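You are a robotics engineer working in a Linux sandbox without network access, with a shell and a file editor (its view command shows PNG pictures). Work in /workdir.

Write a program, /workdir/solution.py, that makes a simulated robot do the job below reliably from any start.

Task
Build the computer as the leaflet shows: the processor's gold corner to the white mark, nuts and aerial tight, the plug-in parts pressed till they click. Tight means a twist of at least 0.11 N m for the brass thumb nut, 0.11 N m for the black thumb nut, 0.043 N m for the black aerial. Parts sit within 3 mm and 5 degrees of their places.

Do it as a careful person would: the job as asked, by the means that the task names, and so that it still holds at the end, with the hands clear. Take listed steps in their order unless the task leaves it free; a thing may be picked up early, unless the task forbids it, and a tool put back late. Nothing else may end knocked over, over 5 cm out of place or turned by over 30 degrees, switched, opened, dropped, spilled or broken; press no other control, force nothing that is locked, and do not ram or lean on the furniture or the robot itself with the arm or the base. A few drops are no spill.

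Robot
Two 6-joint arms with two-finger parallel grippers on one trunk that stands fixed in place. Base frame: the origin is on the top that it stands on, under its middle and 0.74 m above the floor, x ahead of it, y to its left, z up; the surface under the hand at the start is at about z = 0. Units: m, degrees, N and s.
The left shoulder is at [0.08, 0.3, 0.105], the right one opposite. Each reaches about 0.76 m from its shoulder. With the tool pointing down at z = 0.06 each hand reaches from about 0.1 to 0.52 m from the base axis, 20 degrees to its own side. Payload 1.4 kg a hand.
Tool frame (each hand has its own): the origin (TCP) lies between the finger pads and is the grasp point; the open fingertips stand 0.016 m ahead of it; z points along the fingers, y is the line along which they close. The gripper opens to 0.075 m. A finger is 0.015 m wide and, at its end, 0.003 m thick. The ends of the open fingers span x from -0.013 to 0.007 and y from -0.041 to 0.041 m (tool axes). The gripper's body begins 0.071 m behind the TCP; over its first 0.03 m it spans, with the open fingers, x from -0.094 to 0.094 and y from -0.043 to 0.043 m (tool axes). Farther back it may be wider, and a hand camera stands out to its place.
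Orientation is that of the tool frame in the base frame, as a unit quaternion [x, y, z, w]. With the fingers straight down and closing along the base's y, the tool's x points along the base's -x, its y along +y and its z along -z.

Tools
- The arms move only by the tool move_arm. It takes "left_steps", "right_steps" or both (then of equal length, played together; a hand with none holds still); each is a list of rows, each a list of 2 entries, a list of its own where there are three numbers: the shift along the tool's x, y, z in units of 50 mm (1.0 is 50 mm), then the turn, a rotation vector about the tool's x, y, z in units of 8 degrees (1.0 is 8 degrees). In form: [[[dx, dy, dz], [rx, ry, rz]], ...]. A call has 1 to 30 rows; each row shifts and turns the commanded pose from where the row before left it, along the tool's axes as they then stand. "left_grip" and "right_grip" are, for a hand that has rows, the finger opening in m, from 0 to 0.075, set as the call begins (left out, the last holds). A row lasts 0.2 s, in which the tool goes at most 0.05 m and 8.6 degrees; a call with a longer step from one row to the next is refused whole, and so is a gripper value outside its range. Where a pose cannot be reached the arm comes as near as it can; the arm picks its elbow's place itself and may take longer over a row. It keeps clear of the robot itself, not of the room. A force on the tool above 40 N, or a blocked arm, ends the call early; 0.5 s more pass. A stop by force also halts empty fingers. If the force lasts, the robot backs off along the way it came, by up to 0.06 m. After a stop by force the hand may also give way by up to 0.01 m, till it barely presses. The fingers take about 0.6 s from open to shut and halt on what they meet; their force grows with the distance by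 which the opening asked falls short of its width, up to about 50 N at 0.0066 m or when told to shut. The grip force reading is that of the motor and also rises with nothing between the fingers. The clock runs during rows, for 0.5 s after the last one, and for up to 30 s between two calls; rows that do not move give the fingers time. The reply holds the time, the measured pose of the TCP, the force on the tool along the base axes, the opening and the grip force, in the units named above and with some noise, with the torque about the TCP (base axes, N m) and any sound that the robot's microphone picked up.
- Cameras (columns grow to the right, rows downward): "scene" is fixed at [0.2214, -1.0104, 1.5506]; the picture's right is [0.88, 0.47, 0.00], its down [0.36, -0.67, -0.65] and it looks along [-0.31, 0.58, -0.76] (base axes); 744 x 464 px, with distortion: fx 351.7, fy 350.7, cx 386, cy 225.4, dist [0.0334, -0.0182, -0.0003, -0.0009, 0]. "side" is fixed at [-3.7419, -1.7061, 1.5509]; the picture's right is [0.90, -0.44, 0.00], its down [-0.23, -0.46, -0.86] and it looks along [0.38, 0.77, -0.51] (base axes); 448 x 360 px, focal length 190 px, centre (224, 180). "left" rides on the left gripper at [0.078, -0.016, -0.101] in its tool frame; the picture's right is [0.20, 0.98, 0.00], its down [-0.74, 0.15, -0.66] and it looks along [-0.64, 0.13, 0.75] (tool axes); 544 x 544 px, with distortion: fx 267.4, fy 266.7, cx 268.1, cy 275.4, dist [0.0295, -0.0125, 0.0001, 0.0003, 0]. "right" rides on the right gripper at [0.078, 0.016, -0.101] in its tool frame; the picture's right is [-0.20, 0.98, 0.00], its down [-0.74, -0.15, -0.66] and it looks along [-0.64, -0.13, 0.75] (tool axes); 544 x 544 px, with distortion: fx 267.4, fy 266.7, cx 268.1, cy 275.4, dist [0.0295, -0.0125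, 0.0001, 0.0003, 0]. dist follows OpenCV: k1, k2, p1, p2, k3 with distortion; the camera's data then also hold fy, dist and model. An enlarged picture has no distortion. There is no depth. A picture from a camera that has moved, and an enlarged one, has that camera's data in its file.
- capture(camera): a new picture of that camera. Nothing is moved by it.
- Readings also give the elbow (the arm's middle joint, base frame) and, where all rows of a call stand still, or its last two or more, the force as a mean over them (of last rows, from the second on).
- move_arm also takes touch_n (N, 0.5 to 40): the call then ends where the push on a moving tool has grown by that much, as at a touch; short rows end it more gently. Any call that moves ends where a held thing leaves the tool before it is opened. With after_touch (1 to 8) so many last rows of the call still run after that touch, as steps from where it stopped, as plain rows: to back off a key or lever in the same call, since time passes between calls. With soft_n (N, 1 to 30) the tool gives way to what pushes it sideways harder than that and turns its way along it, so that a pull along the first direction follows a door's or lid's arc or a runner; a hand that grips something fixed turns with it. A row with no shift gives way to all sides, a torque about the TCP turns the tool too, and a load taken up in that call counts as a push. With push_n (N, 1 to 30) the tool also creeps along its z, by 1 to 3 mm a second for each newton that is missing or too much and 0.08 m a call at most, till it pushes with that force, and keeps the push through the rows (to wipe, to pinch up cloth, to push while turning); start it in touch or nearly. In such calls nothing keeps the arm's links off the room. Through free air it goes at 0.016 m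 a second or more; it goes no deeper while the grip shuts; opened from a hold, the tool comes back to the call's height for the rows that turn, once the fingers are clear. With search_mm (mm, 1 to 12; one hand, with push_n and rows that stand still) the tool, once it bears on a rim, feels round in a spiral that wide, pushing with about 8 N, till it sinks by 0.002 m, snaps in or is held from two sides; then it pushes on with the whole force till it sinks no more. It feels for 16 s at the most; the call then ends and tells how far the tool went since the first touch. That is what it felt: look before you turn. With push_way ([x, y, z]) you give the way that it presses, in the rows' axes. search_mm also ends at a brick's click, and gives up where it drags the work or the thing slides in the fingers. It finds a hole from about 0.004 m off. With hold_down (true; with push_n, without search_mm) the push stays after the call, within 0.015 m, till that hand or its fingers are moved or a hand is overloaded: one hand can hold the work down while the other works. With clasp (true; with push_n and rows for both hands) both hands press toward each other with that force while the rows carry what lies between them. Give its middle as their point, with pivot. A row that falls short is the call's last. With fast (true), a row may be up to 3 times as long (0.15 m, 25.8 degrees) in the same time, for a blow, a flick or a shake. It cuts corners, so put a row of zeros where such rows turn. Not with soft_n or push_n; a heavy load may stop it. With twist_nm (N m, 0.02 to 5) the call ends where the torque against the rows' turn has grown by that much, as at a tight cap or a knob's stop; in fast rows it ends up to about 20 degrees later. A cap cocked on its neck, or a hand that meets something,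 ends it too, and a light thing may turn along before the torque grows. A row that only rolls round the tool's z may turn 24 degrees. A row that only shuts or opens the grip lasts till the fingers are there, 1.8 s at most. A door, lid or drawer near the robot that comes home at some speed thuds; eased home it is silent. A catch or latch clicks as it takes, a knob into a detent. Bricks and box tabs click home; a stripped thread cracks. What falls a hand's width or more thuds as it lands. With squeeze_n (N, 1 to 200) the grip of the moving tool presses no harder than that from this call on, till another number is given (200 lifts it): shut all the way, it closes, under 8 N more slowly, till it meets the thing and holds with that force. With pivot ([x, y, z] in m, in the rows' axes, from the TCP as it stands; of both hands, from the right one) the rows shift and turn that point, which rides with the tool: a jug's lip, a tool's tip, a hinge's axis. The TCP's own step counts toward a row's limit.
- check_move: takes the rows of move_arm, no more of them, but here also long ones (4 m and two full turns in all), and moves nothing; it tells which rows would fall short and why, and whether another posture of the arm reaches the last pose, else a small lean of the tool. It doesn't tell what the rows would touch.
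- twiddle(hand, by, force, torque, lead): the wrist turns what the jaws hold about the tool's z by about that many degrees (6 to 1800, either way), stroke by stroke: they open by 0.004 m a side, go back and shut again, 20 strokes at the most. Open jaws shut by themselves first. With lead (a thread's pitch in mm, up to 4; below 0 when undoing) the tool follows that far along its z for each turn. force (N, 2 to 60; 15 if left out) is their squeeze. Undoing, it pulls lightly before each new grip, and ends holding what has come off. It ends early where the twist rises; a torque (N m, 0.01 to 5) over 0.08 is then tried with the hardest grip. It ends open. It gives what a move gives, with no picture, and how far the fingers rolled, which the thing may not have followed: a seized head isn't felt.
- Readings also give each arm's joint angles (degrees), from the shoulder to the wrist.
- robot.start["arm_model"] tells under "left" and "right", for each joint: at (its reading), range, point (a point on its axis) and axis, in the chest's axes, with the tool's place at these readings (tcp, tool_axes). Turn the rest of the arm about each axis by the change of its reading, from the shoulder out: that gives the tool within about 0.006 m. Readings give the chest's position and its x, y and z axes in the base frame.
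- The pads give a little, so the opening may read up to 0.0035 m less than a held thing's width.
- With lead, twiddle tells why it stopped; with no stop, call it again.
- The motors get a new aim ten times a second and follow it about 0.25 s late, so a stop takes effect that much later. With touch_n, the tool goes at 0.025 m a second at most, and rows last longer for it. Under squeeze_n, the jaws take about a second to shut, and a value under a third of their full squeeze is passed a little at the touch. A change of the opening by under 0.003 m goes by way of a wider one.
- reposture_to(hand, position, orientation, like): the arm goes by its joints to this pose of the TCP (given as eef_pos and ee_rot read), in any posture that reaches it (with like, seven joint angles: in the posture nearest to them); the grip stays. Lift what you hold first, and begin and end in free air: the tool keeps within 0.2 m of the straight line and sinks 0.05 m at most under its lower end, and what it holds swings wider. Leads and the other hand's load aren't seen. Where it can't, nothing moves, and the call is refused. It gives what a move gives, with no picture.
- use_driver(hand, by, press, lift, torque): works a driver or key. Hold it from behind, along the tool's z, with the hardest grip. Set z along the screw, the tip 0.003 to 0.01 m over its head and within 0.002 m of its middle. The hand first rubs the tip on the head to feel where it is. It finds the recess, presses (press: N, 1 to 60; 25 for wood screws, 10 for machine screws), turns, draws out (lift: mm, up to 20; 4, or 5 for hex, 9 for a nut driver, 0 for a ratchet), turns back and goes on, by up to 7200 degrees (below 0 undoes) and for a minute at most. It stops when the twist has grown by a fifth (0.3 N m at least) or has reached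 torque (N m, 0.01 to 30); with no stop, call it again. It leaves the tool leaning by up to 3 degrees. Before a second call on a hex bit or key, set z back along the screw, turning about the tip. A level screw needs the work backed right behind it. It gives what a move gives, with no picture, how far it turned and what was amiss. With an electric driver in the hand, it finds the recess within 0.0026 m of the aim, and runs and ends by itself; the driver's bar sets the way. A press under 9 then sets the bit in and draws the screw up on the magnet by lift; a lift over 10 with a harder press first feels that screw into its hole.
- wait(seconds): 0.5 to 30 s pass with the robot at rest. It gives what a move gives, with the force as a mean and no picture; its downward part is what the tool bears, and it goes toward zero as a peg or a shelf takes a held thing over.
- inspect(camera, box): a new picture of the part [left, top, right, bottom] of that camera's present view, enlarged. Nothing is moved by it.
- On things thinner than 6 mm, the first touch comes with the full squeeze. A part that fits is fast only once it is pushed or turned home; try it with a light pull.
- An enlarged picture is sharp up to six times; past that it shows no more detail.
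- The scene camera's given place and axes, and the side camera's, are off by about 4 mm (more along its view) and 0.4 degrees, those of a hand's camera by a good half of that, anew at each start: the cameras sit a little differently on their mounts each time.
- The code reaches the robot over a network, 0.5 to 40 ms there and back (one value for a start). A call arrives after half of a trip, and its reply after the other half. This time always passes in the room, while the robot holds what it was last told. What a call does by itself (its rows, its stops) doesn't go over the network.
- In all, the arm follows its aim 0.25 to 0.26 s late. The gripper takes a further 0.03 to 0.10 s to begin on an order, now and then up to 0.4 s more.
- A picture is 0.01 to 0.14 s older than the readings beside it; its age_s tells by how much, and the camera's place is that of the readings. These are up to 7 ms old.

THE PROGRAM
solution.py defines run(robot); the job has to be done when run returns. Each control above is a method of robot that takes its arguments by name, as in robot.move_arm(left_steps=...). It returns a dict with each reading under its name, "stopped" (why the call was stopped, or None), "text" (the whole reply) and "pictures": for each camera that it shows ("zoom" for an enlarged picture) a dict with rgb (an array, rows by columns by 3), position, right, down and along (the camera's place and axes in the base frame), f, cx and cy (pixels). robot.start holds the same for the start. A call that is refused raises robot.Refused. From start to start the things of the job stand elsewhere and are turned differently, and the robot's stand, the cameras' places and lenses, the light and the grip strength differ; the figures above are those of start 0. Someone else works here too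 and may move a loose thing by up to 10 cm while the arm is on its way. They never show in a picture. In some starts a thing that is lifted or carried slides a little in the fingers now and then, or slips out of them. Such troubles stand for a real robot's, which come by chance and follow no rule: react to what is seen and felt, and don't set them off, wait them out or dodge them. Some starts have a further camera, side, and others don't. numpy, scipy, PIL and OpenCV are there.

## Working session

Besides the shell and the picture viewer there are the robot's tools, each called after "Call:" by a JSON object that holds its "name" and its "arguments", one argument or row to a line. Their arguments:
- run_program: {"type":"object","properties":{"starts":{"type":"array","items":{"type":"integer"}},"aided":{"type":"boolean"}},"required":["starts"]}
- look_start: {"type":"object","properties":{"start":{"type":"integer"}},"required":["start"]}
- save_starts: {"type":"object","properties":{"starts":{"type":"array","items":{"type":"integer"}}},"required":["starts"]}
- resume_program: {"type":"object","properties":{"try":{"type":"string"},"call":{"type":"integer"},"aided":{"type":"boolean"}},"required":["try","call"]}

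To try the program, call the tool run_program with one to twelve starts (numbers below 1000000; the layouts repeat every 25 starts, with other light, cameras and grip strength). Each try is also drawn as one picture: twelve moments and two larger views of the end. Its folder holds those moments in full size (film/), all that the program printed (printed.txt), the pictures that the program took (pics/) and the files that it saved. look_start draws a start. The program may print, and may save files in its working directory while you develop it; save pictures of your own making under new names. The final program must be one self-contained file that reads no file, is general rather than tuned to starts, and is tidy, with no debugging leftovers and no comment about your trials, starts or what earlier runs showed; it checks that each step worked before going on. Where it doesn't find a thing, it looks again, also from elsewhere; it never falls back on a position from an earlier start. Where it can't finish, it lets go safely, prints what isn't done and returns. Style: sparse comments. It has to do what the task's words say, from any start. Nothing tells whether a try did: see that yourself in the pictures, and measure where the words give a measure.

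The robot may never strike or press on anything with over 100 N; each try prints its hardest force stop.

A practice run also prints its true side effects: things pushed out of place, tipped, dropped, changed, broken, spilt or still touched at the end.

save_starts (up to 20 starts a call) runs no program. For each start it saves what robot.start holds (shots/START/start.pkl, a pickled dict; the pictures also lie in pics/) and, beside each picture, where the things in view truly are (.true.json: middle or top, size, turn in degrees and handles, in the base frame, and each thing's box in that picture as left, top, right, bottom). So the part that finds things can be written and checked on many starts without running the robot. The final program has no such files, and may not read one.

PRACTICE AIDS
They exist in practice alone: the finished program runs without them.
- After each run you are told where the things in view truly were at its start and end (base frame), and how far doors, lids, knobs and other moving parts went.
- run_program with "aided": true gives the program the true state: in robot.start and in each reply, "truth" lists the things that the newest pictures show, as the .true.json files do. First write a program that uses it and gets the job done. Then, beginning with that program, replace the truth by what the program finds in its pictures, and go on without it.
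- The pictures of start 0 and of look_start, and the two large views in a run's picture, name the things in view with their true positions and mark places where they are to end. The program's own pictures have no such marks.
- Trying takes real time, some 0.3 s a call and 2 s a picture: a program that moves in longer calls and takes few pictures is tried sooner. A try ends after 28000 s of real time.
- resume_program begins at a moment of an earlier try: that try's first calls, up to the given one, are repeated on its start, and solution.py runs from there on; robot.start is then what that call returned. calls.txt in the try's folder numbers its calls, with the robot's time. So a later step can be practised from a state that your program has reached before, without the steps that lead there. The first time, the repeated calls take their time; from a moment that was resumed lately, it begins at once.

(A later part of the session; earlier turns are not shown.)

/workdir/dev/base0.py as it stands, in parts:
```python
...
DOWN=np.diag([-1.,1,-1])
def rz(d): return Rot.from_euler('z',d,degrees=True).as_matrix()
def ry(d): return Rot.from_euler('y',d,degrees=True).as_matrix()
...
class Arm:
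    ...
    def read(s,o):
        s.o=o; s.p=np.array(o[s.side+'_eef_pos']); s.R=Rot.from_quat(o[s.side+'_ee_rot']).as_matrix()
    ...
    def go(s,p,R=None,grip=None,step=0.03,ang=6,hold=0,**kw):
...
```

```bash
cd /workdir/runs/004_start0; ls -R; cut -c1-1200 printed.txt; cat calls.txt | cut -c1-300
```

```text
.:
calls.txt
film
film.png
pics
printed.txt
solution.py

./film:
00_0s.png
01_0s.png
02_0s.png
03_0s.png
04_0s.png
05_0s.png
06_4s.png
07_4s.png
08_4s.png
09_4s.png
10_4s.png
11_4s.png

./pics:
000_left.json
000_left.png
000_right.json
000_right.png
000_scene.json
000_scene.png
000_side.json
000_side.png
003_right.json
003_right.png
005_right.json
005_right.png
006_zoom.json
006_zoom.png
['Refused', 'start']
right t 1.0 cmd [ 0.38 -0.3   0.25] err [  14.7    2.8 -106.3] [ 0.11  2.06 -0.11] None [-1.2, 1.1, -2.7] [0.3, 26.6, 0.0, 67.7, 87.6, 89.8, 0.5] []
t: 1.0
left_eef_pos: [0.3968, 0.2969, 0.11]
left_ee_rot: [-0.001, 1.0, -0.002, -0.013]
left_contact_force: [-1.1, -0.5, 0.2]
left_ft_torque: [0.01, 0.0, -0.01]
left_opening: 0.075
left_finger_force: 0.1
left_joint angles: [0.4, 25.8, 0.0, 76.5, 79.2, 89.8, 0.5]
left_elbow: [0.195, 0.2992, 0.343]
right_eef_pos: [0.3947, -0.2972, 0.1437]
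right_ee_rot: [0.001, 1.0, 0.001, -0.018]
right_contact_force: [-1.2, 1.1, -2.7]
right_ft_torque: [0.04, -0.02, 0.02]
right_opening: 0.075
right_finger_force: 0.0
right_joint angles: [0.3, 26.6, 0.0, 67.7, 87.6, 89.8, 0.5]
right_elbow: [0.198, -0.2988, 0.341]
right hand out of reach, approached as far as the arm can: row 2 (row 2: joint 4 at its end (1 is at the shoulder); short by 0.024 m and 0.0 degrees)
right joints allow a turn about the tool's z of: [120.0, -120.0]
chest position: [0.0001, 0.0, 0.1049]
chest axes: [[1.0, 0.0, 0.0], [0.0, 1.0, 0.0], [0.0, 0.0, 1.0]]
dict_keys(['stopped', 'text', 't', 'left_eef_pos', 'left_ee_rot', 'left_contact_force', 'left_ft_torque', 'left_opening', 'left_finger_force', 'left_joint angles', 'left_elbow', 'right_eef_pos', 'right_ee_rot', 'right_contact_force', 'right_ft_torque', 'right_opening', 'right_finger_force', 'right_joint angles', 'right_elbow', 'right hand out of reach, approached as far as the arm can', "right joints allow a turn about the tool's z of", 'chest position', 'chest axes', 'truth', 'pictures'])
right t 3.1 cmd [ 0.42 -0.15  0.33] err [  13.9    1.4 -106.1] [0.38 2.18 0.28] None [6.1, 3.3, 4.3] [27.2, 4.0, 0.0, 85.0, 51.4, 107.7, 20.7] []
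taken
dict_keys(['stopped', 'text', 'taken', 'truth', 'pictures'])
right t 4.3 cmd [ 0.42 -0.15  0.36] err [  15.9    1.8 -104.5] [0.26 1.85 0.02] None [3.4, 1.1, 1.8] [30.4, -5.8, 0.0, 96.7, 34.9, 115.4, 17.4] []
1.60 times; it has an f, cx and cy of its own
{'position': array([ 0.3083, -0.1318,  0.2416]), 'right': array([0.1079, 0.9783, 0.177 ]), 'down': array([-0.1669, -0.1576,  0.9733]), 'along': array([ 0.98  , -0.1345,  0.1463]), 'f': 427.1, 'cx': 266.0, 'cy': 439.4, 'age_s': 0.123, 'rgb': (544, 544, 3)}
[{'name': 'main board', 'centre': [0.425, 0.275, 0.05], 'size': [0.17, 0.17, 0.056], 'yaw': -89.0, 'tilt': 0, 'foot_top_z': [0.022, 0.078]}, {'name': 'processor', 'centre': [0.291, 0.465, 0.018], 'size': [0.038, 0.038, 0.004], 'yaw': -21.0, 'tilt': 0, 'foot_top_z': [0.016, 0.02]}, {'name': 'heat sink', 'centre': [0.16, 0.122, 0.02], 'size': [0.056, 0.106, 0.039], 'yaw': -23.0, 'tilt': 0, 'foot_top_z': [0.0, 0.039]}, {'name': 'power supply', 'centre': [0.234, -0.243, 0.023], 'size': [0.055, 0.095, 0.045], 'yaw': 27.0, 'tilt': 0, 'foot_top_z': [0.0, 0.045]}, {'name': 'black thumb nut', 'centre': [0.193, -0.345, 0.008], 'size': [0.021, 0.021, 0.015], 'yaw': -112.0, 'tilt': 0, 'foot_top_z': [0.0, 0.015]}, {'name': 'memory stick', 'centre': [0.404, -0.196, 0.025], 'size': [0.007, 0.133, 0.034], 'yaw': -93.0, 'tilt': 0, 'foot_top_z': [0.008, 0.042]}, {'name': 'disk drive', 'centre': [0.464, -0.304, 0.058], 'size': [0.07, 0.01, 0.1], 'yaw': -93.0, 'tilt': 0, 'foot_top_z': [0.008, 0.108]}, {'name': 'brass thumb nut', 'centre': [0.114, -0.368, 0.008], 'size': [0.021, 0.021, 0.015], 'yaw': -119.0, 'tilt': 0, 'foot_top_z': [0.0, 0.015]}, {'name': 'black thumb nut', 'centre': [0.268, -0.382, 0
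1 1.0 s move_arm
2 3.1 s move_arm
3 3.1 s capture
4 4.3 s move_arm
5 4.3 s capture
6 4.3 s inspect
```

View /workdir/runs/004_start0/film.png

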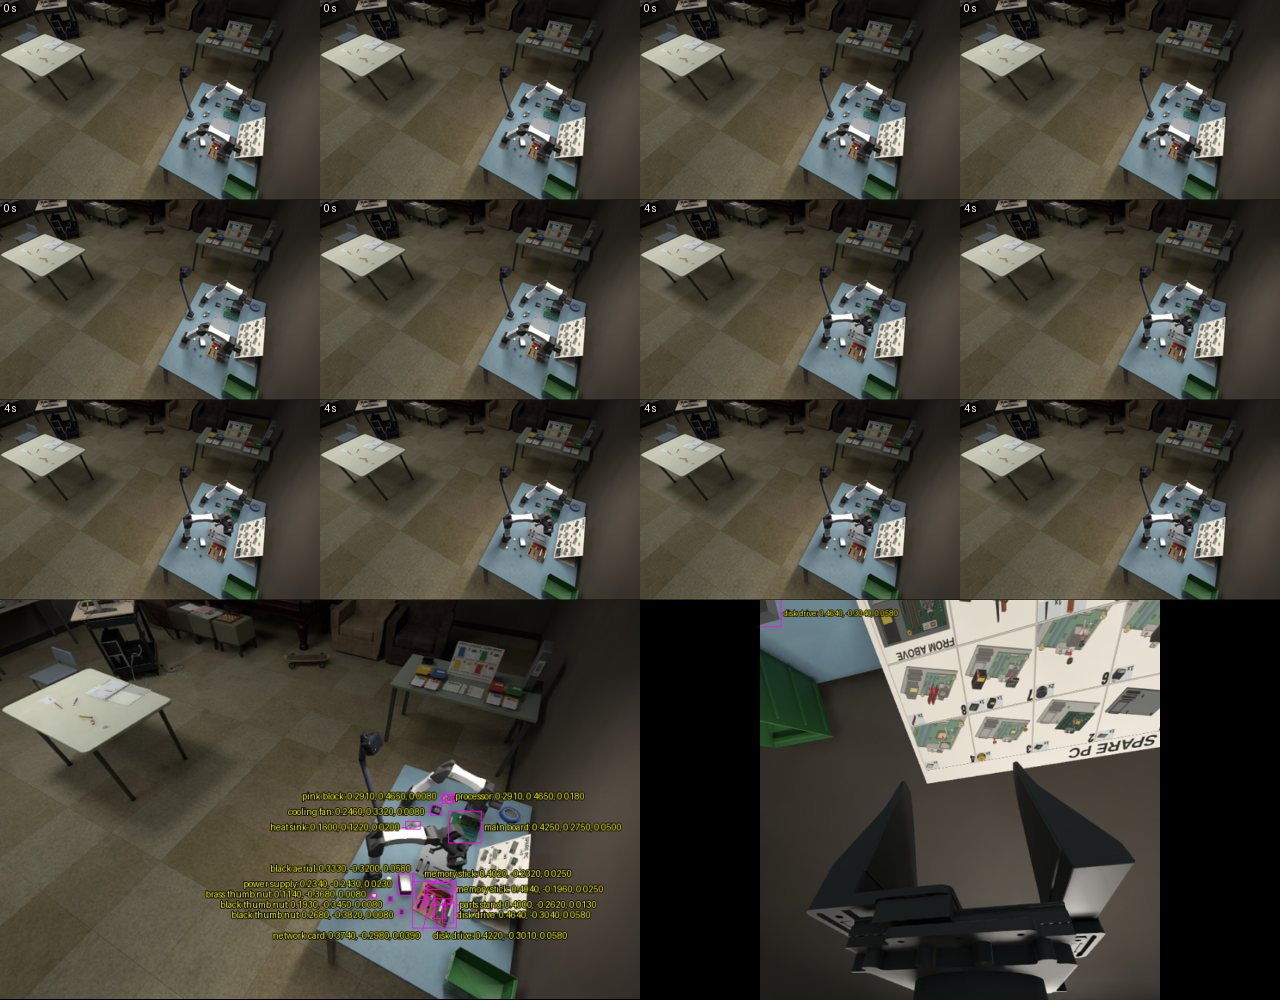

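```bash
cd /workdir; cat > dev/kin0.py <<'E'
import pickle,numpy as np
from scipy.spatial.transform import Rotation as Rot
from scipy.optimize import least_squares
exec(open('/workdir/dev/base0.py').read())
st=pickle.load(open('/workdir/shots/0/start.pkl','rb'))
def fk(m,q,chest=np.array([0,0,.105])):
    R=np.eye(3);t=np.zeros(3)
    for i in range(7):
        a=np.array(m['axis'][i]); 
        if not a.any(): continue
        p=np.array(m['point'][i]); Ri=Rot.from_rotvec(a/np.linalg.norm(a)*np.radians(q[i]-m['at'][i])).as_matrix()
        t=t+R@(p-Ri@p); R=R@Ri
    return R@np.array(m['tcp'])+t+chest, R@np.array(m['tool_axes']).T
def ik(m,p,R,q0=None):
    q0=np.array(m['at'] if q0 is None else q0,float)
    def f(q):
        a,b=fk(m,q); return np.r_[(a-p)*10,Rot.from_matrix(b@R.T).as_rotvec(),q[2]]
    r=least_squares(f,q0); return r.x,np.abs(r.fun).max()
if __name__=='__main__':
    m=st['arm_model']['right']
    print(fk(m,[30.4, -5.8, 0.0, 96.7, 34.9, 115.4, 17.4]))
    for r in np.arange(0.08,0.56,0.04):
        print(round(r,2),end=': ')
        for z in [0.01,0.06,0.1,0.13,0.16,0.2]:
            q,e=ik(m,np.array([0.06+r,-0.3,z]),DOWN); print(z,np.round(q[[1,3,4]]).astype(int),'' if e<1e-3 else 'X',end='  ')
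        print()
    for s in range(4):
        mm=pickle.load(open(f'/workdir/shots/{s}/start.pkl','rb'))['arm_model']
        for side in mm:
            print(s,side,np.round(fk(mm[side],[0,0,0,90,0,90,0])[0],4),np.round(fk(mm[side],[40,50,0,50,80,90,0])[0],4))
E
python3 dev/kin0.py
cat dev/base0.py - > solution.py <<'E'
def run(robot):
    L=Arm(robot,'left');R=Arm(robot,'right')
    R.go([0.40,-0.29,0.16],ry(-20)@DOWN)
    R.go([0.43,-0.10,0.28],ry(-45)@DOWN)
    o=robot.capture(camera='right')
    for y in (0,130):
      for x in (0,136,272,408):
        robot.inspect(camera='right',box=[x,y,x+136,y+136])
E
```

```text
(array([ 0.4360328 , -0.14830851,  0.25537527]), array([[-5.28375903e-01,  9.79046350e-04,  8.48993650e-01],
       [ 3.17681327e-03,  1.00000519e+00,  8.47971953e-04],
       [-8.48990208e-01,  3.19292877e-03, -5.28386509e-01]]))
0.08: 0.01 [-31 153  57]   0.06 [-34 143  71]   0.1 [-34 134  80]   0.13 [-33 127  86]   0.16 [-32 119  92]   0.2 [-29 108 100]   
0.12: 0.01 [-19 147  52]   0.06 [-23 138  65]   0.1 [-24 129  75]   0.13 [-24 122  82]   0.16 [-23 115  88]   0.2 [-20 104  97]   
0.16: 0.01 [ -9 140  49]   0.06 [-13 131  62]   0.1 [-15 123  72]   0.13 [-15 116  79]   0.16 [-14 109  85]   0.2 [-12  98  94]   
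0.2: 0.01 [  0 132  48]   0.06 [ -4 124  61]   0.1 [ -6 116  70]   0.13 [ -6 109  77]   0.16 [ -6 102  84]   0.2 [-4 91 93]   
0.24: 0.01 [  9 122  49]   0.06 [  5 115  61]   0.1 [  3 107  70]   0.13 [  3 101  77]   0.16 [ 3 94 83]   0.2 [ 5 82 93]   
0.28: 0.01 [ 17 112  51]   0.06 [ 13 105  62]   0.1 [12 98 71]   0.13 [11 91 78]   0.16 [12 83 85]   0.2 [14 71 95]   
0.32: 0.01 [ 25 101  54]   0.06 [22 94 65]   0.1 [20 86 73]   0.13 [20 79 80]   0.16 [21 71 88]   0.2 [25 57 98]   
0.36: 0.01 [33 88 59]   0.06 [30 81 69]   0.1 [30 72 78]   0.13 [31 64 85]   0.16 [33 54 93]   0.2 [ 40  32 108]   
0.4: 0.01 [42 73 65]   0.06 [41 64 75]   0.1 [41 54 85]   0.13 [44 42 94]   0.16 [ 55  14 111] X  0.2 [ 50  14 110] X  
0.44: 0.01 [53 53 73]   0.06 [55 39 86]   0.1 [ 63  14 102] X  0.13 [ 59  14 103] X  0.16 [ 55  14 103] X  0.2 [ 50  14 102] X  
0.48: 0.01 [74 14 91] X  0.06 [68 14 93] X  0.1 [63 14 94] X  0.13 [59 14 95] X  0.16 [56 14 95] X  0.2 [51 14 94] X  
0.52: 0.01 [73 14 83] X  0.06 [68 14 85] X  0.1 [63 14 86] X  0.13 [60 14 86] X  0.16 [57 14 86] X  0.2 [52 14 86] X  
0 left [0.5653 0.3001 0.3851] [0.3894 0.0237 0.051 ]
0 right [ 0.5653 -0.3     0.3851] [ 0.3894 -0.0236  0.051 ]
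1 left [0.5653 0.3    0.385 ] [0.3894 0.0237 0.0509]
1 right [ 0.5653 -0.3     0.385 ] [ 0.3894 -0.0236  0.051 ]
2 left [0.5653 0.3    0.3852] [0.3894 0.0236 0.051 ]
2 right [ 0.5653 -0.3     0.3851] [ 0.3894 -0.0236  0.051 ]
3 left [0.5652 0.3    0.3849] [0.3893 0.0237 0.051 ]
3 right [ 0.5653 -0.2999  0.3851] [ 0.3893 -0.0236  0.0509]
```

Call:
{"name": "run_program", "arguments": {
  "starts": [0]
}}

```text
start 0: the program ran to its end; ended at 4 s after 11 calls; force stops 0; side effects: none; picture: runs/005_start0/film.png
truly, at the start (base frame, m): main board middle [0.425, 0.275, 0.05], turned -89.0 degrees; processor middle [0.291, 0.465, 0.018], turned -21.0 degrees; heat sink middle [0.16, 0.122, 0.02], turned -23.0 degrees; power supply middle [0.234, -0.243, 0.023], turned 27.0 degrees; black thumb nut middle [0.193, -0.345, 0.008], turned -112.0 degrees; memory stick middle [0.404, -0.196, 0.025], turned -93.0 degrees; disk drive middle [0.464, -0.304, 0.058], turned -93.0 degrees; brass thumb nut middle [0.114, -0.368, 0.008], turned -119.0 degrees; black thumb nut middle [0.268, -0.382, 0.008], turned -112.0 degrees; memory stick middle [0.402, -0.232, 0.025], turned -93.0 degrees; disk drive middle [0.422, -0.301, 0.058], turned -93.0 degrees; cooling fan middle [0.246, 0.332, 0.008], turned -88.0 degrees; network card middle [0.374, -0.298, 0.039], turned -93.0 degrees; orange boot stick middle [0.336, -0.27, 0.034], turned -93.0 degrees; black aerial middle [0.333, -0.32, 0.058], turned -93.0 degrees; parts stand middle [0.4, -0.262, 0.013], turned -93.0 degrees
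truly, at the end (base frame, m): main board middle [0.425, 0.275, 0.05], turned -89.0 degrees; processor middle [0.291, 0.465, 0.018], turned -21.0 degrees; power supply middle [0.234, -0.243, 0.023], turned 27.0 degrees; black thumb nut middle [0.193, -0.345, 0.008], turned -112.0 degrees; memory stick middle [0.404, -0.196, 0.025], turned -93.0 degrees; disk drive middle [0.464, -0.304, 0.058], turned -93.0 degrees; brass thumb nut middle [0.114, -0.368, 0.008], turned -119.0 degrees; black thumb nut middle [0.268, -0.382, 0.008], turned -112.0 degrees; memory stick middle [0.402, -0.232, 0.025], turned -93.0 degrees; disk drive middle [0.422, -0.301, 0.058], turned -93.0 degrees; cooling fan middle [0.246, 0.332, 0.008], turned -88.0 degrees; network card middle [0.374, -0.298, 0.039], turned -93.0 degrees; black aerial middle [0.333, -0.32, 0.058], turned -93.0 degrees; pink block middle [0.291, 0.465, 0.008], turned -111.0 degrees; computer frame middle [0.35, 0.0, 0.016], turned -90.0 degrees; leaflet middle [0.648, -0.036, 0.133], turned -88.0 degrees
right t 1.4 cmd [ 0.4  -0.29  0.16] err [ 1.7 -1.4 -1. ] [ 0.07 -0.04  0.25] None [2.3, 0.2, 2.1] [1.5, 6.7, 0.0, 89.6, 63.7, 90.3, 1.2] []
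right t 3.5 cmd [ 0.43 -0.1   0.28] err [-0.7 -0.5  0. ] [ 0.17 -0.03  0.19] None [-5.3, -5.8, -8.2] [35.1, 12.8, 0.0, 61.6, 66.1, 113.8, 26.3] []
```

```bash
cd /workdir; cat > dev/mont.py <<'E'
import sys
from PIL import Image, ImageDraw
def mont(files,out,cols=3,rot=False,size=None):
    ims=[Image.open(f).convert('RGB') for f in files]
    if size: ims=[i.resize((size,int(size*i.height/i.width)),Image.LANCZOS) for i in ims]
    w=max(i.width for i in ims);h=max(i.height for i in ims)
    cols=min(cols,len(ims))
    W=Image.new('RGB',(w*cols,h*((len(ims)+cols-1)//cols)))
    for k,i in enumerate(ims):
        if rot==1: i=i.rotate(180)
        if rot!=2: ImageDraw.Draw(i).text((3,3),files[k].split('/')[-1],fill=(255,255,0))
        W.paste(i,(w*(k%cols),h*(k//cols)))
    if rot==2: W=W.rotate(180)
    W.save(out)
if __name__=='__main__':
    import argparse
    a=argparse.ArgumentParser();a.add_argument('f',nargs='+');a.add_argument('-c',type=int,default=3);a.add_argument('-r',type=int,default=0);a.add_argument('-s',type=int);a.add_argument('-o',default='/workdir/tmp/a.png')
    a=a.parse_args();mont(a.f,a.o,a.c,a.r,a.s)
E
python3 dev/mont.py runs/005_start0/pics/*zoom.png -c 4 -r 2 -s 500
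```

```text
(no output)
```

View /workdir/tmp/a.png

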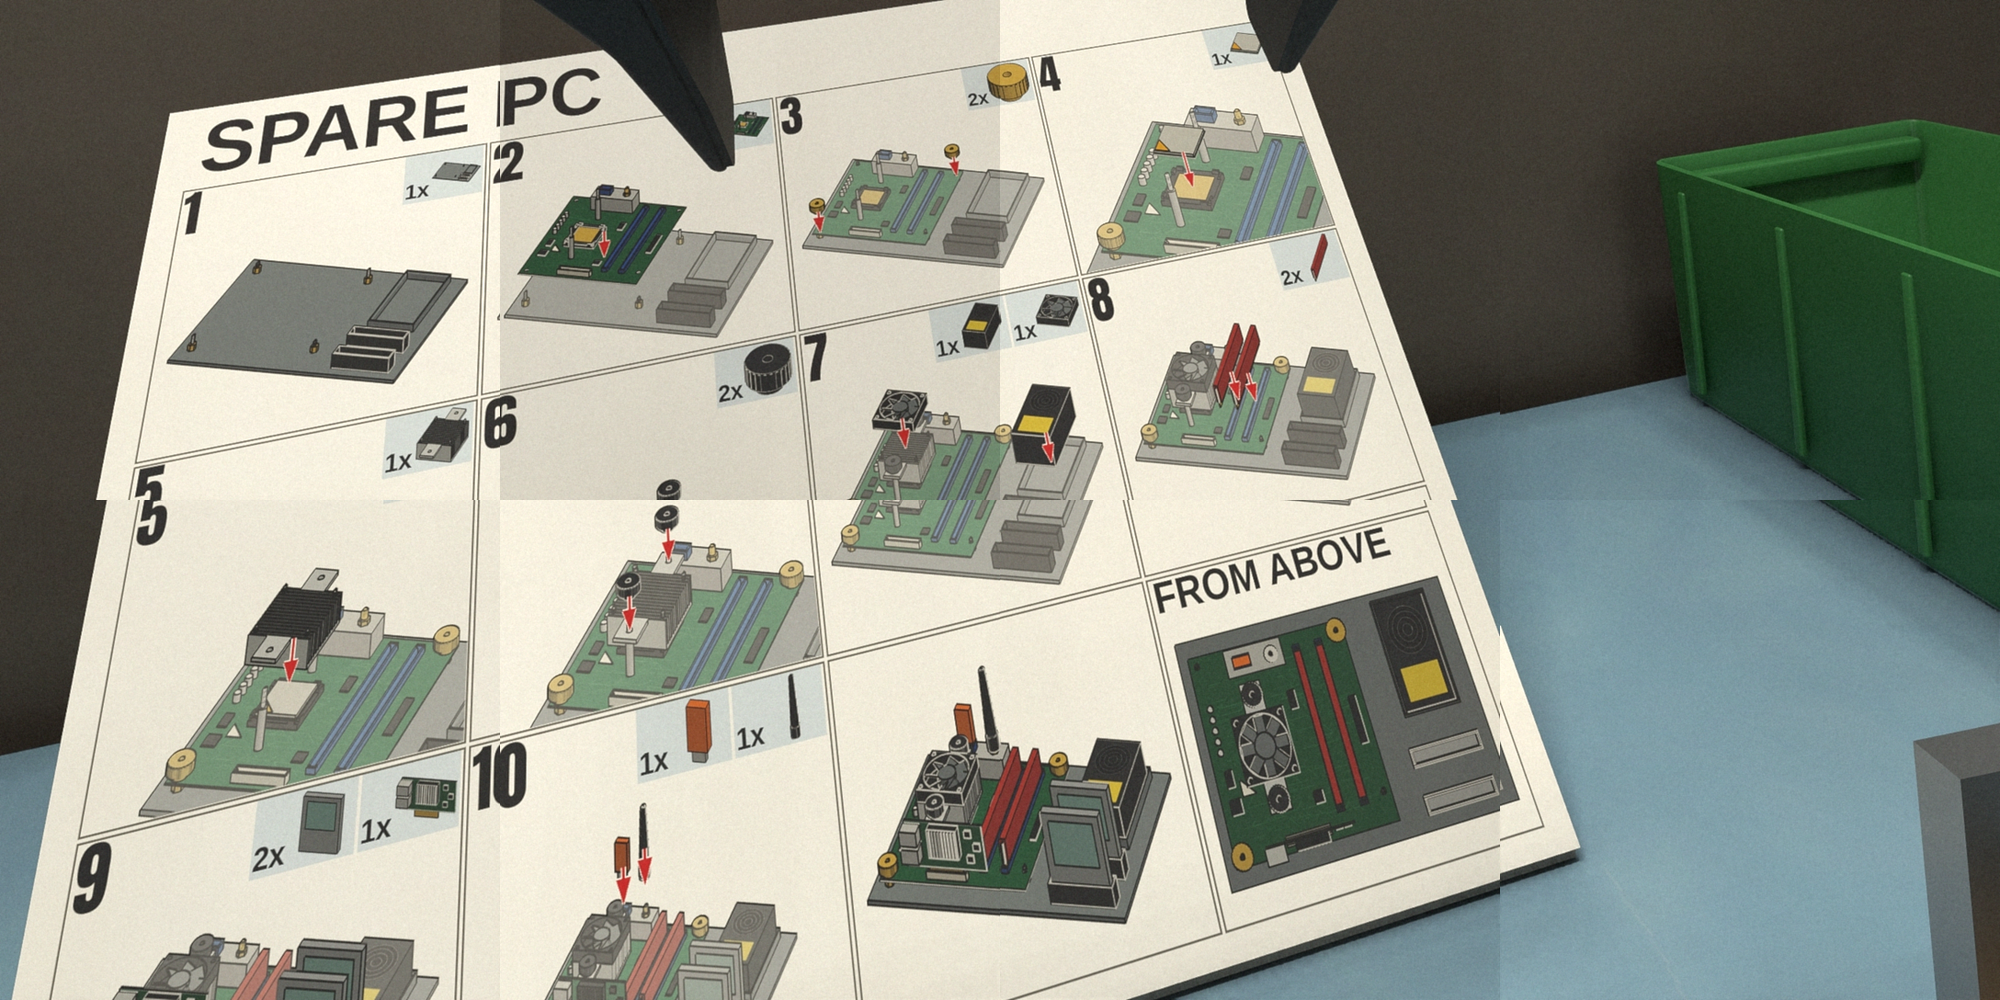

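```bash
cd /workdir; cat dev/base0.py - > solution.py <<'E'
def run(robot):
    L=Arm(robot,'left');R=Arm(robot,'right')
    R.go([0.40,-0.29,0.16],ry(-20)@DOWN)
    R.go([0.46,-0.07,0.17],ry(-40)@DOWN)
    o=robot.capture(camera='right')
    for y in (40,150):
      for x in (0,110,220,330,434):
        robot.inspect(camera='right',box=[x,y,x+110,y+110])
    R.go([0.40,-0.05,0.14],rz(0)@DOWN)
    robot.capture(camera='right')
    R.go([0.36,-0.05,0.14],rz(0)@DOWN)
    robot.capture(camera='right')
    R.go([0.30,-0.15,0.15],rz(30)@DOWN)
    robot.capture(camera='right')
    R.go([0.27,-0.3,0.16],rz(0)@DOWN)
    robot.capture(camera='right')
    R.go([0.22,-0.4,0.16],rz(-30)@DOWN)
    robot.capture(camera='right')
    L.go([0.30,0.15,0.15],rz(-30)@DOWN)
    robot.capture(camera='left')
    L.go([0.27,0.3,0.16],rz(0)@DOWN)
    robot.capture(camera='left')
    L.go([0.3,0.42,0.16],rz(30)@DOWN)
    robot.capture(camera='left')
    L.go([0.3,0.42,0.16],rz(30)@DOWN,grip=0,hold=4)
    robot.capture(camera='left')
E
```

```text
(no output)
```

Call:
{"name": "run_program", "arguments": {
  "starts": [0]
}}

```text
start 0: the program ran to its end; ended at 19 s after 31 calls; force stops 0; side effects: none; picture: runs/006_start0/film.png
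truly, at the start (base frame, m): main board middle [0.425, 0.275, 0.05], turned -89.0 degrees; processor middle [0.291, 0.465, 0.018], turned -21.0 degrees; heat sink middle [0.16, 0.122, 0.02], turned -23.0 degrees; power supply middle [0.234, -0.243, 0.023], turned 27.0 degrees; black thumb nut middle [0.193, -0.345, 0.008], turned -112.0 degrees; memory stick middle [0.404, -0.196, 0.025], turned -93.0 degrees; disk drive middle [0.464, -0.304, 0.058], turned -93.0 degrees; brass thumb nut middle [0.114, -0.368, 0.008], turned -119.0 degrees; black thumb nut middle [0.268, -0.382, 0.008], turned -112.0 degrees; memory stick middle [0.402, -0.232, 0.025], turned -93.0 degrees; disk drive middle [0.422, -0.301, 0.058], turned -93.0 degrees; cooling fan middle [0.246, 0.332, 0.008], turned -88.0 degrees; network card middle [0.374, -0.298, 0.039], turned -93.0 degrees; orange boot stick middle [0.336, -0.27, 0.034], turned -93.0 degrees; black aerial middle [0.333, -0.32, 0.058], turned -93.0 degrees; parts stand middle [0.4, -0.262, 0.013], turned -93.0 degrees
truly, at the end (base frame, m): main board middle [0.425, 0.275, 0.05], turned -89.0 degrees; processor middle [0.291, 0.465, 0.018], turned -21.0 degrees; heat sink middle [0.16, 0.122, 0.02], turned -23.0 degrees; power supply middle [0.234, -0.243, 0.023], turned 27.0 degrees; black thumb nut middle [0.193, -0.345, 0.008], turned -112.0 degrees; memory stick middle [0.404, -0.196, 0.025], turned -93.0 degrees; disk drive middle [0.464, -0.304, 0.058], turned -93.0 degrees; brass thumb nut middle [0.114, -0.368, 0.008], turned -119.0 degrees; black thumb nut middle [0.268, -0.382, 0.008], turned -112.0 degrees; memory stick middle [0.402, -0.232, 0.025], turned -93.0 degrees; disk drive middle [0.422, -0.301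, 0.058], turned -93.0 degrees; cooling fan middle [0.246, 0.332, 0.008], turned -88.0 degrees; network card middle [0.374, -0.298, 0.039], turned -93.0 degrees; orange boot stick middle [0.336, -0.27, 0.034], turned -93.0 degrees; black aerial middle [0.333, -0.32, 0.058], turned -93.0 degrees; pink block middle [0.291, 0.465, 0.008], turned -111.0 degrees
right t 1.4 cmd [ 0.4  -0.29  0.16] err [ 1.8 -1.8 -1.4] [0.07 0.19 0.25] None [3.2, 0.7, 0.9] [1.4, 7.0, 0.0, 89.4, 63.9, 90.3, 1.1] []
right t 3.5 cmd [ 0.46 -0.07  0.17] err [-1.8 -1.5 -0.3] [-0.15  0.48  0.07] None [-6.5, -5.4, -5.0] [35.0, 19.1, 0.0, 77.2, 49.5, 111.4, 28.2] []
right t 5.6 cmd [ 0.4  -0.05  0.14] err [15.3 -5.7  7.5] [  0.   -10.55   0.34] None [-2.2, -1.5, -1.6] [33.6, 41.3, 0.0, 41.8, 88.0, 95.7, 32.9] []
right t 6.6 cmd [ 0.36 -0.05  0.14] err [18.2 -6.7 -2.5] [  0.23 -10.1    0.11] None [6.8, 4.3, 3.0] [36.2, 30.3, 0.0, 62.2, 79.2, 95.8, 35.6] []
right t 8.2 cmd [ 0.3  -0.15  0.15] err [ 14.6  -2.8 -12. ] [ -0.16 -10.49   0.03] None [4.8, 3.4, 2.9] [32.9, 6.3, 0.0, 94.3, 70.7, 95.7, 2.4] []
right t 9.9 cmd [ 0.27 -0.3   0.16] err [ 16.1  -6.5 -19.7] [ -0.34 -10.44  -0.  ] None [3.9, 0.7, 2.4] [-1.3, -10.1, 0.0, 109.4, 70.2, 90.1, -1.3] []
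right t 11.7 cmd [ 0.22 -0.4   0.16] err [ 15.6  -5.7 -26.5] [ -0.29 -10.37  -0.14] None [-2.0, 3.3, -2.4] [-34.7, -13.2, 0.0, 113.5, 71.0, 84.3, -4.2] []
left t 13.8 cmd [0.3  0.15 0.15] err [-0.9 -0.6 -0.6] [-0.05  0.25 -0.27] None [6.2, -3.4, 2.6] [31.8, 12.4, 0.0, 85.3, 82.6, 89.9, 1.7] []
left t 15.5 cmd [0.27 0.3  0.16] err [ 3.7 -0.7 -0.9] [ 0.34 -0.34  0.11] None [0.4, -0.8, -0.3] [0.3, -3.1, 0.0, 99.8, 83.0, 90.3, 0.4] []
left t 17.1 cmd [0.3  0.42 0.16] err [ 0.5 -1.4 -1.5] [ 0.19  0.17 -0.34] None [-5.4, -2.9, -4.8] [-26.6, 9.2, 0.0, 87.0, 83.8, 90.2, 3.0] []
left t 19.1 cmd [0.3  0.42 0.16] err [ 0.9 -1.2 -1.6] [ 0.25 -0.05 -0.2 ] None [-0.3, -0.6, -0.5] [-26.6, 9.1, 0.0, 87.1, 83.6, 90.2, 3.2] []
```

```bash
cd /workdir; python3 dev/mont.py runs/006_start0/pics/*zoom.png -c 5 -r 2 -s 400;  python3 dev/mont.py $(ls runs/006_start0/pics/*{right,left}.png | sort | tail -9) -o tmp/b.png
```

```text
(no output)
```

View /workdir/tmp/a.png

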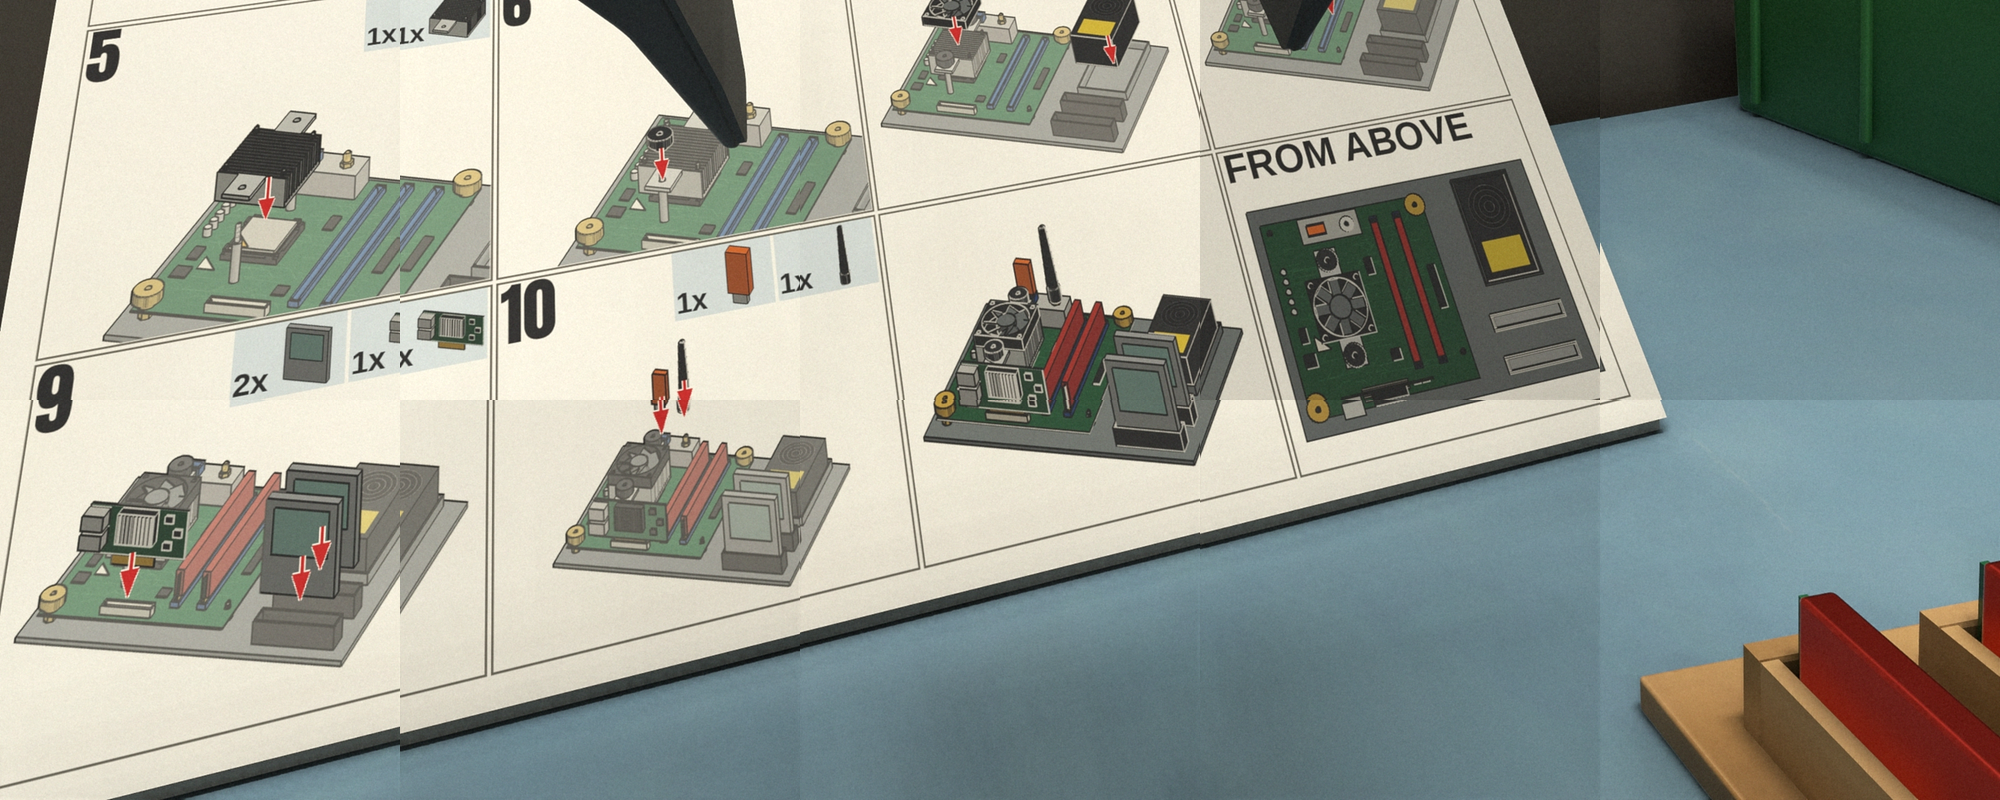

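View /workdir/tmp/b.png

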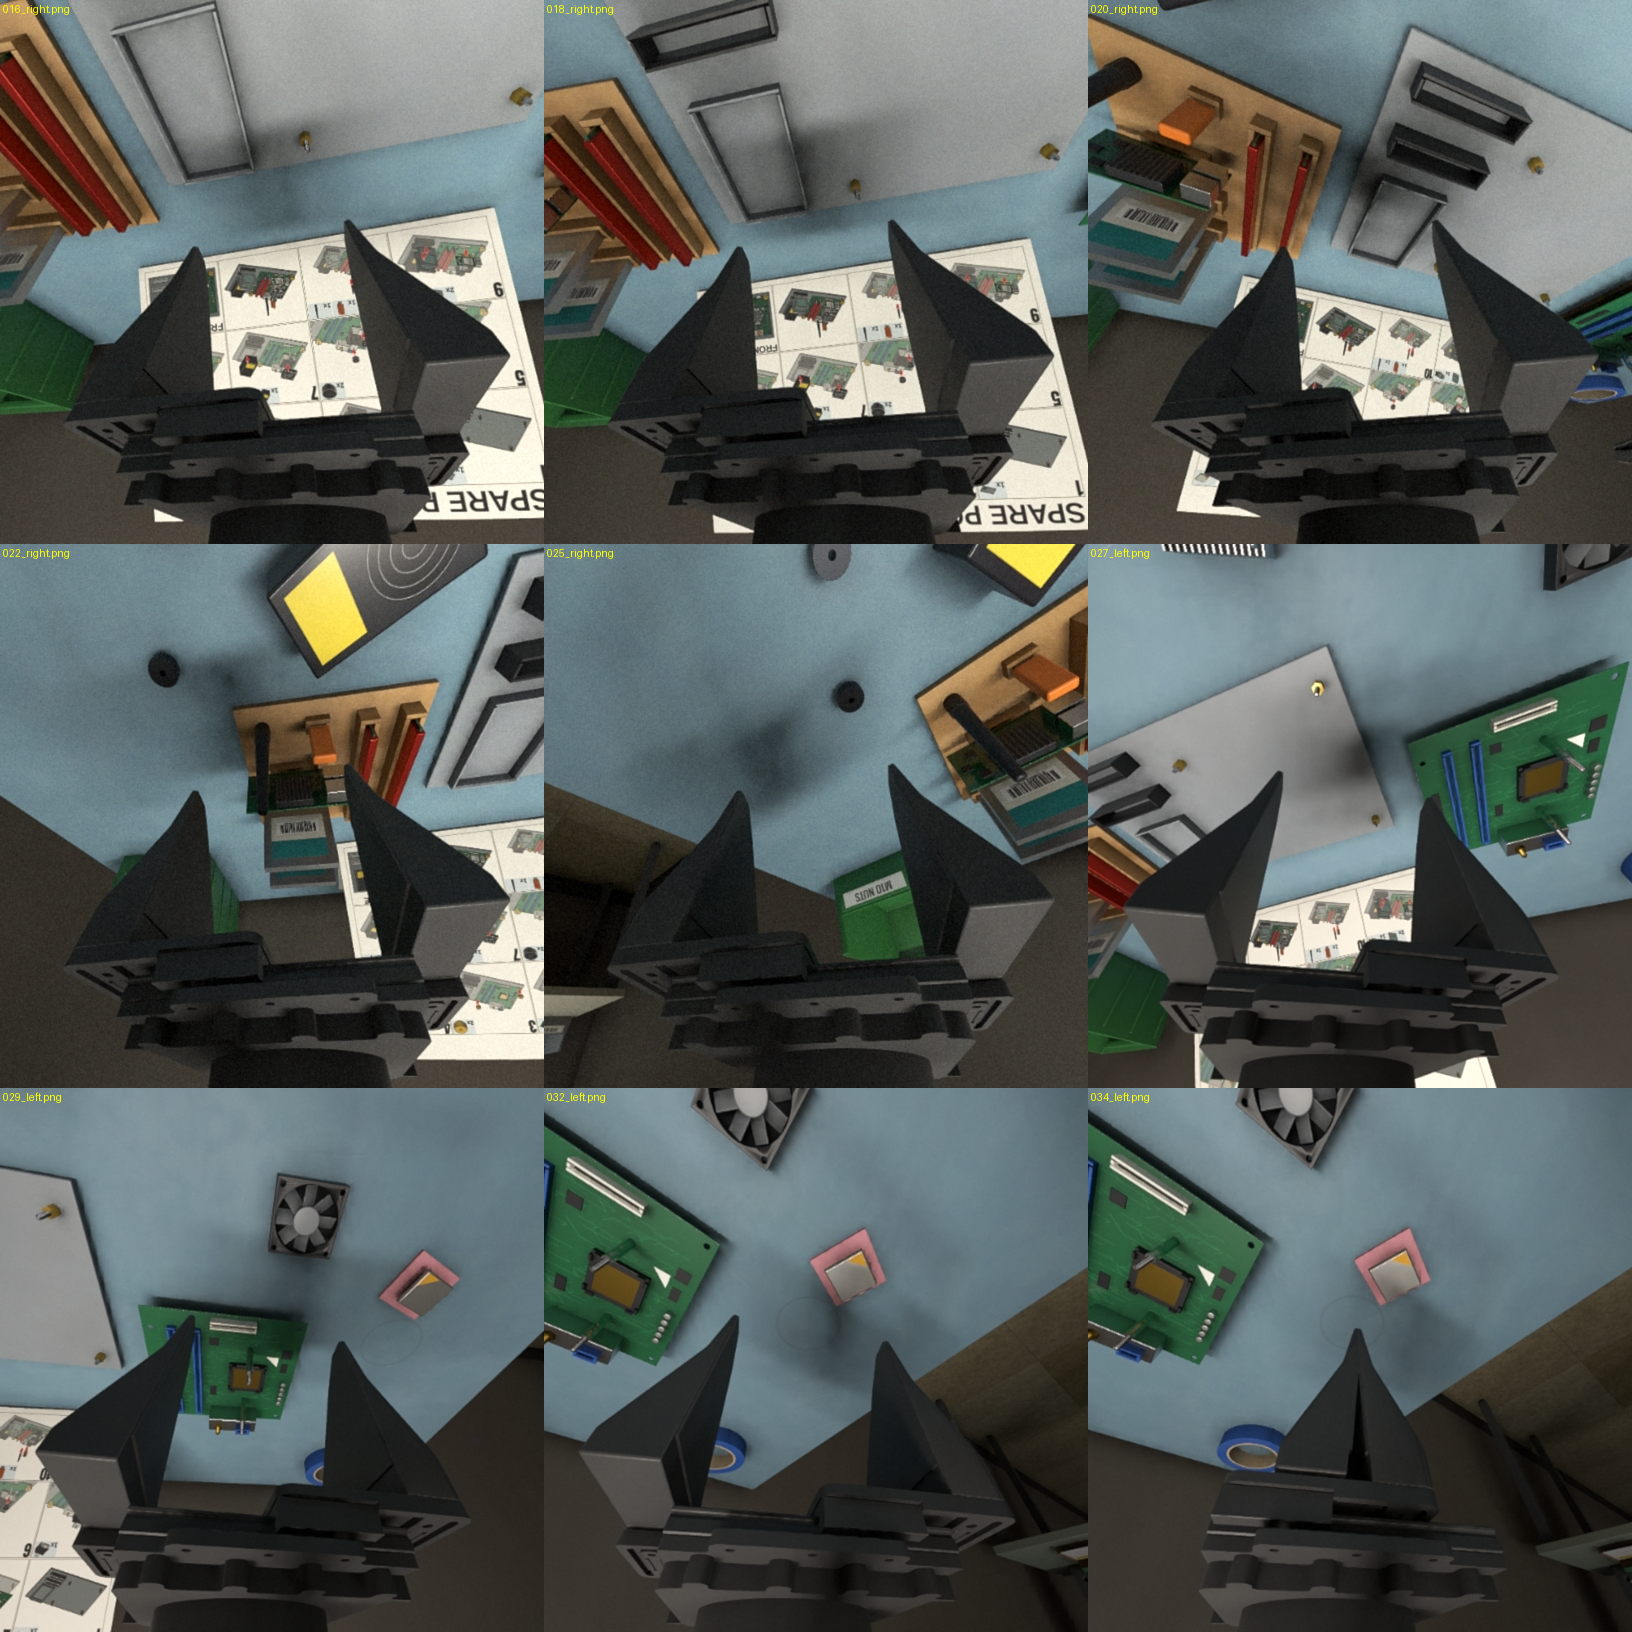

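```bash
cd /workdir; df -h . | tail -1; cat > dev/base1.py <<'E'
import numpy as np, cv2, pickle, time
from scipy.spatial.transform import Rotation as Rot
DOWN=np.diag([-1.,1,-1])
def rz(d): return Rot.from_euler('z',d,degrees=True).as_matrix()
def ry(d): return Rot.from_euler('y',d,degrees=True).as_matrix()
def rx(d): return Rot.from_euler('x',d,degrees=True).as_matrix()
LOG=[]
def save():
    pickle.dump(LOG,open('log.pkl','wb'))
class Arm:
    def __init__(s,robot,side):
        s.r=robot; s.side=side; s.read(robot.start); s.cp=s.p.copy(); s.cR=s.R.copy()
        m=robot.start['arm_model'][side]; k=[0,1,3,4,5,6]
        s.at=np.radians(m['at'])[k]; s.lim=np.radians(m['range'])[k]; s.pt=np.array(m['point'])[k]+[0,0,.105]; s.ax=np.array(m['axis'])[k]; s.ax/=np.linalg.norm(s.ax,axis=1)[:,None]
        s.tcp=np.array(m['tcp'])+[0,0,.105]; s.R0=Rot.from_matrix(np.array(m['tool_axes']).T).as_matrix()
        c=robot.start['pictures'][side]; s.c=c
        s.camR=s.R.T@np.array([c['right'],c['down'],c['along']]).T; s.camp=s.R.T@(c['position']-s.p)
    def fk(s,q):
        R=np.eye(3);t=np.zeros(3);A=[];P=[]
        for i in range(6):
            A.append(R@s.ax[i]);P.append(R@s.pt[i]+t)
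            Ri=cv2.Rodrigues(s.ax[i]*(q[i]-s.at[i]))[0]; t=t+R@(s.pt[i]-Ri@s.pt[i]); R=R@Ri
        p=R@s.tcp+t; A=np.array(A)
        return p,R@s.R0,np.vstack([np.cross(A,p-np.array(P)).T,A.T])
    def ik(s,p,R):
        q=s.at.copy()
        for i in range(60):
            a,b,J=s.fk(q); e=np.r_[p-a,Rot.from_matrix(R@b.T).as_rotvec()]
            if np.abs(e).max()<1e-6: return q
            d=J.T@np.linalg.solve(J@J.T+1e-5*np.eye(6),e); q=q+d*min(1,.3/np.abs(d).max())
    def ok(s,p,R):
        q=s.ik(np.array(p),R)
        return q is not None and np.all(q>s.lim[:,0]+.01) and np.all(q<s.lim[:,1]-.01) and q[2]>np.radians(22)
    def read(s,o):
        s.o=o; s.p=np.array(o[s.side+'_eef_pos']); s.R=Rot.from_quat(o[s.side+'_ee_rot']).as_matrix()
    def rows(s,p,R,step=0.03,ang=6,hold=0):
        p=np.array(p,float)
        rv=Rot.from_matrix(s.cR.T@R).as_rotvec()
        n=int(max(1,np.ceil(np.linalg.norm(p-s.cp)/step),np.ceil(np.degrees(np.linalg.norm(rv))/ang)))
        out=[];d=(p-s.cp)/n
        for i in range(n):
            out.append([list(s.cR.T@d/0.05),list(np.degrees(rv)/n/8)])
            s.cR=s.cR@Rot.from_rotvec(rv/n).as_matrix()
        s.cp=p
        return out+[[[0,0,0],[0,0,0]]]*hold
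    def go(s,p,R=None,grip=None,step=0.03,ang=6,hold=0,**kw):
        R=s.cR if R is None else R
        rows=s.rows(p,R,step,ang,hold)
        for i in range(0,len(rows),30):
            a={s.side+'_steps':rows[i:i+30]}
            if grip is not None: a[s.side+'_grip']=grip
            o=s.r.move_arm(**a,**kw); s.read(o)
            s.say()
        return o
    def say(s):
        o=s.o
        extra=[l for l in o['text'].split('\n') if not l.startswith(('t:','left_','right_','chest','left joints','right joints'))]
        print(s.side,'t',o['t'],'cmd',np.round(s.cp,4),'err',np.round((s.p-s.cp)*1000,1),np.round(np.degrees(Rot.from_matrix(s.R@s.cR.T).as_rotvec()),2),o['stopped'],o[s.side+'_contact_force'],o[s.side+'_ft_torque'],o[s.side+'_joint angles'],o[s.side+'_opening'],extra)
    def pic(s,tag,box=None):
        o=s.r.capture(camera=s.side) if box is None else s.r.inspect(camera=s.side,box=[float(b) for b in box])
        c=list(o['pictures'].values())[0]
        LOG.append(dict(tag=tag,side=s.side,q=s.o[s.side+'_joint angles'],p=s.p,R=s.R,cp=s.cp,cR=s.cR,F=s.o[s.side+'_contact_force'],M=s.o[s.side+'_ft_torque'],opening=s.o[s.side+'_opening'],cam={k:v for k,v in c.items() if k!='rgb'},png=cv2.imencode('.png',c['rgb'][...,::-1])[1],truth=o.get('truth')))
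        return c
    def view(s,tag,target,d,yaw,tilt,radius,row=130,zmin=0.1,full=True,roll=0):
        R=rz(yaw)@ry(-tilt)@rx(roll)@DOWN
        ray=np.array([0,(row-275)/267.,1]);ray/=np.linalg.norm(ray)
        while True:
            p=np.array(target)-R@(s.camp+s.camR@ray*d)
            if p[2]>=zmin: break
            d+=0.005
        if not s.ok(p,R): print('skip',tag,yaw,tilt,p); return
        s.go(p,R,hold=2)
        if full: s.pic(tag)
        if radius:
            h=min(row,max(46,radius/d*267*1.3+10))
            s.pic(tag,[268-h,row-h,268+h,row+h])
E
cat dev/base1.py - > solution.py <<'E'
def run(robot):
    L=Arm(robot,'left');R=Arm(robot,'right')
    T={t['name']:t for t in robot.start['truth']}
    for k in range(6): L.go(L.cp,hold=1)
    for k in range(6): L.go(L.cp+[0.001,0,0],hold=1)
    for k in range(6): L.go(L.cp+[0,0.001,0],hold=1)
    for k in range(6): L.go(L.cp+[0,-0.001,0],hold=1)
    L.go(L.cp,hold=20)
    b=np.array(T['main board']['centre']); b[2]=0.03
    for yaw,tilt in [(0,0),(0,25),(0,40),(50,15),(-50,15),(90,10),(-90,10),(0,-10),(110,0),(-110,0)]:
        L.view('board',b,0.2,yaw,tilt,0.1,row=150,zmin=0.1)
    for A,sg in ((L,-1),(R,1)):
        A.go([0.35,-sg*0.25,0.15],ry(-15)@DOWN)
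        for tg in ([0.35,0,0.01],[0.33,-0.09,0.01],[0.3,0.1,0.01]):
            for yaw,tilt in [(0,0),(0,25),(45,0),(45,25),(90,5),(-30,5),(120,0)]:
                A.view('frame',tg,0.2,yaw*sg,tilt,0.1 if tg[1]!=0 and A is R else 0,row=150,zmin=0.125)
        A.go([0.35,-sg*0.3,0.15],ry(-15)@DOWN)
    save()
E
```

```text
/dev/vda        252G  1.5G   80G   2% /
```

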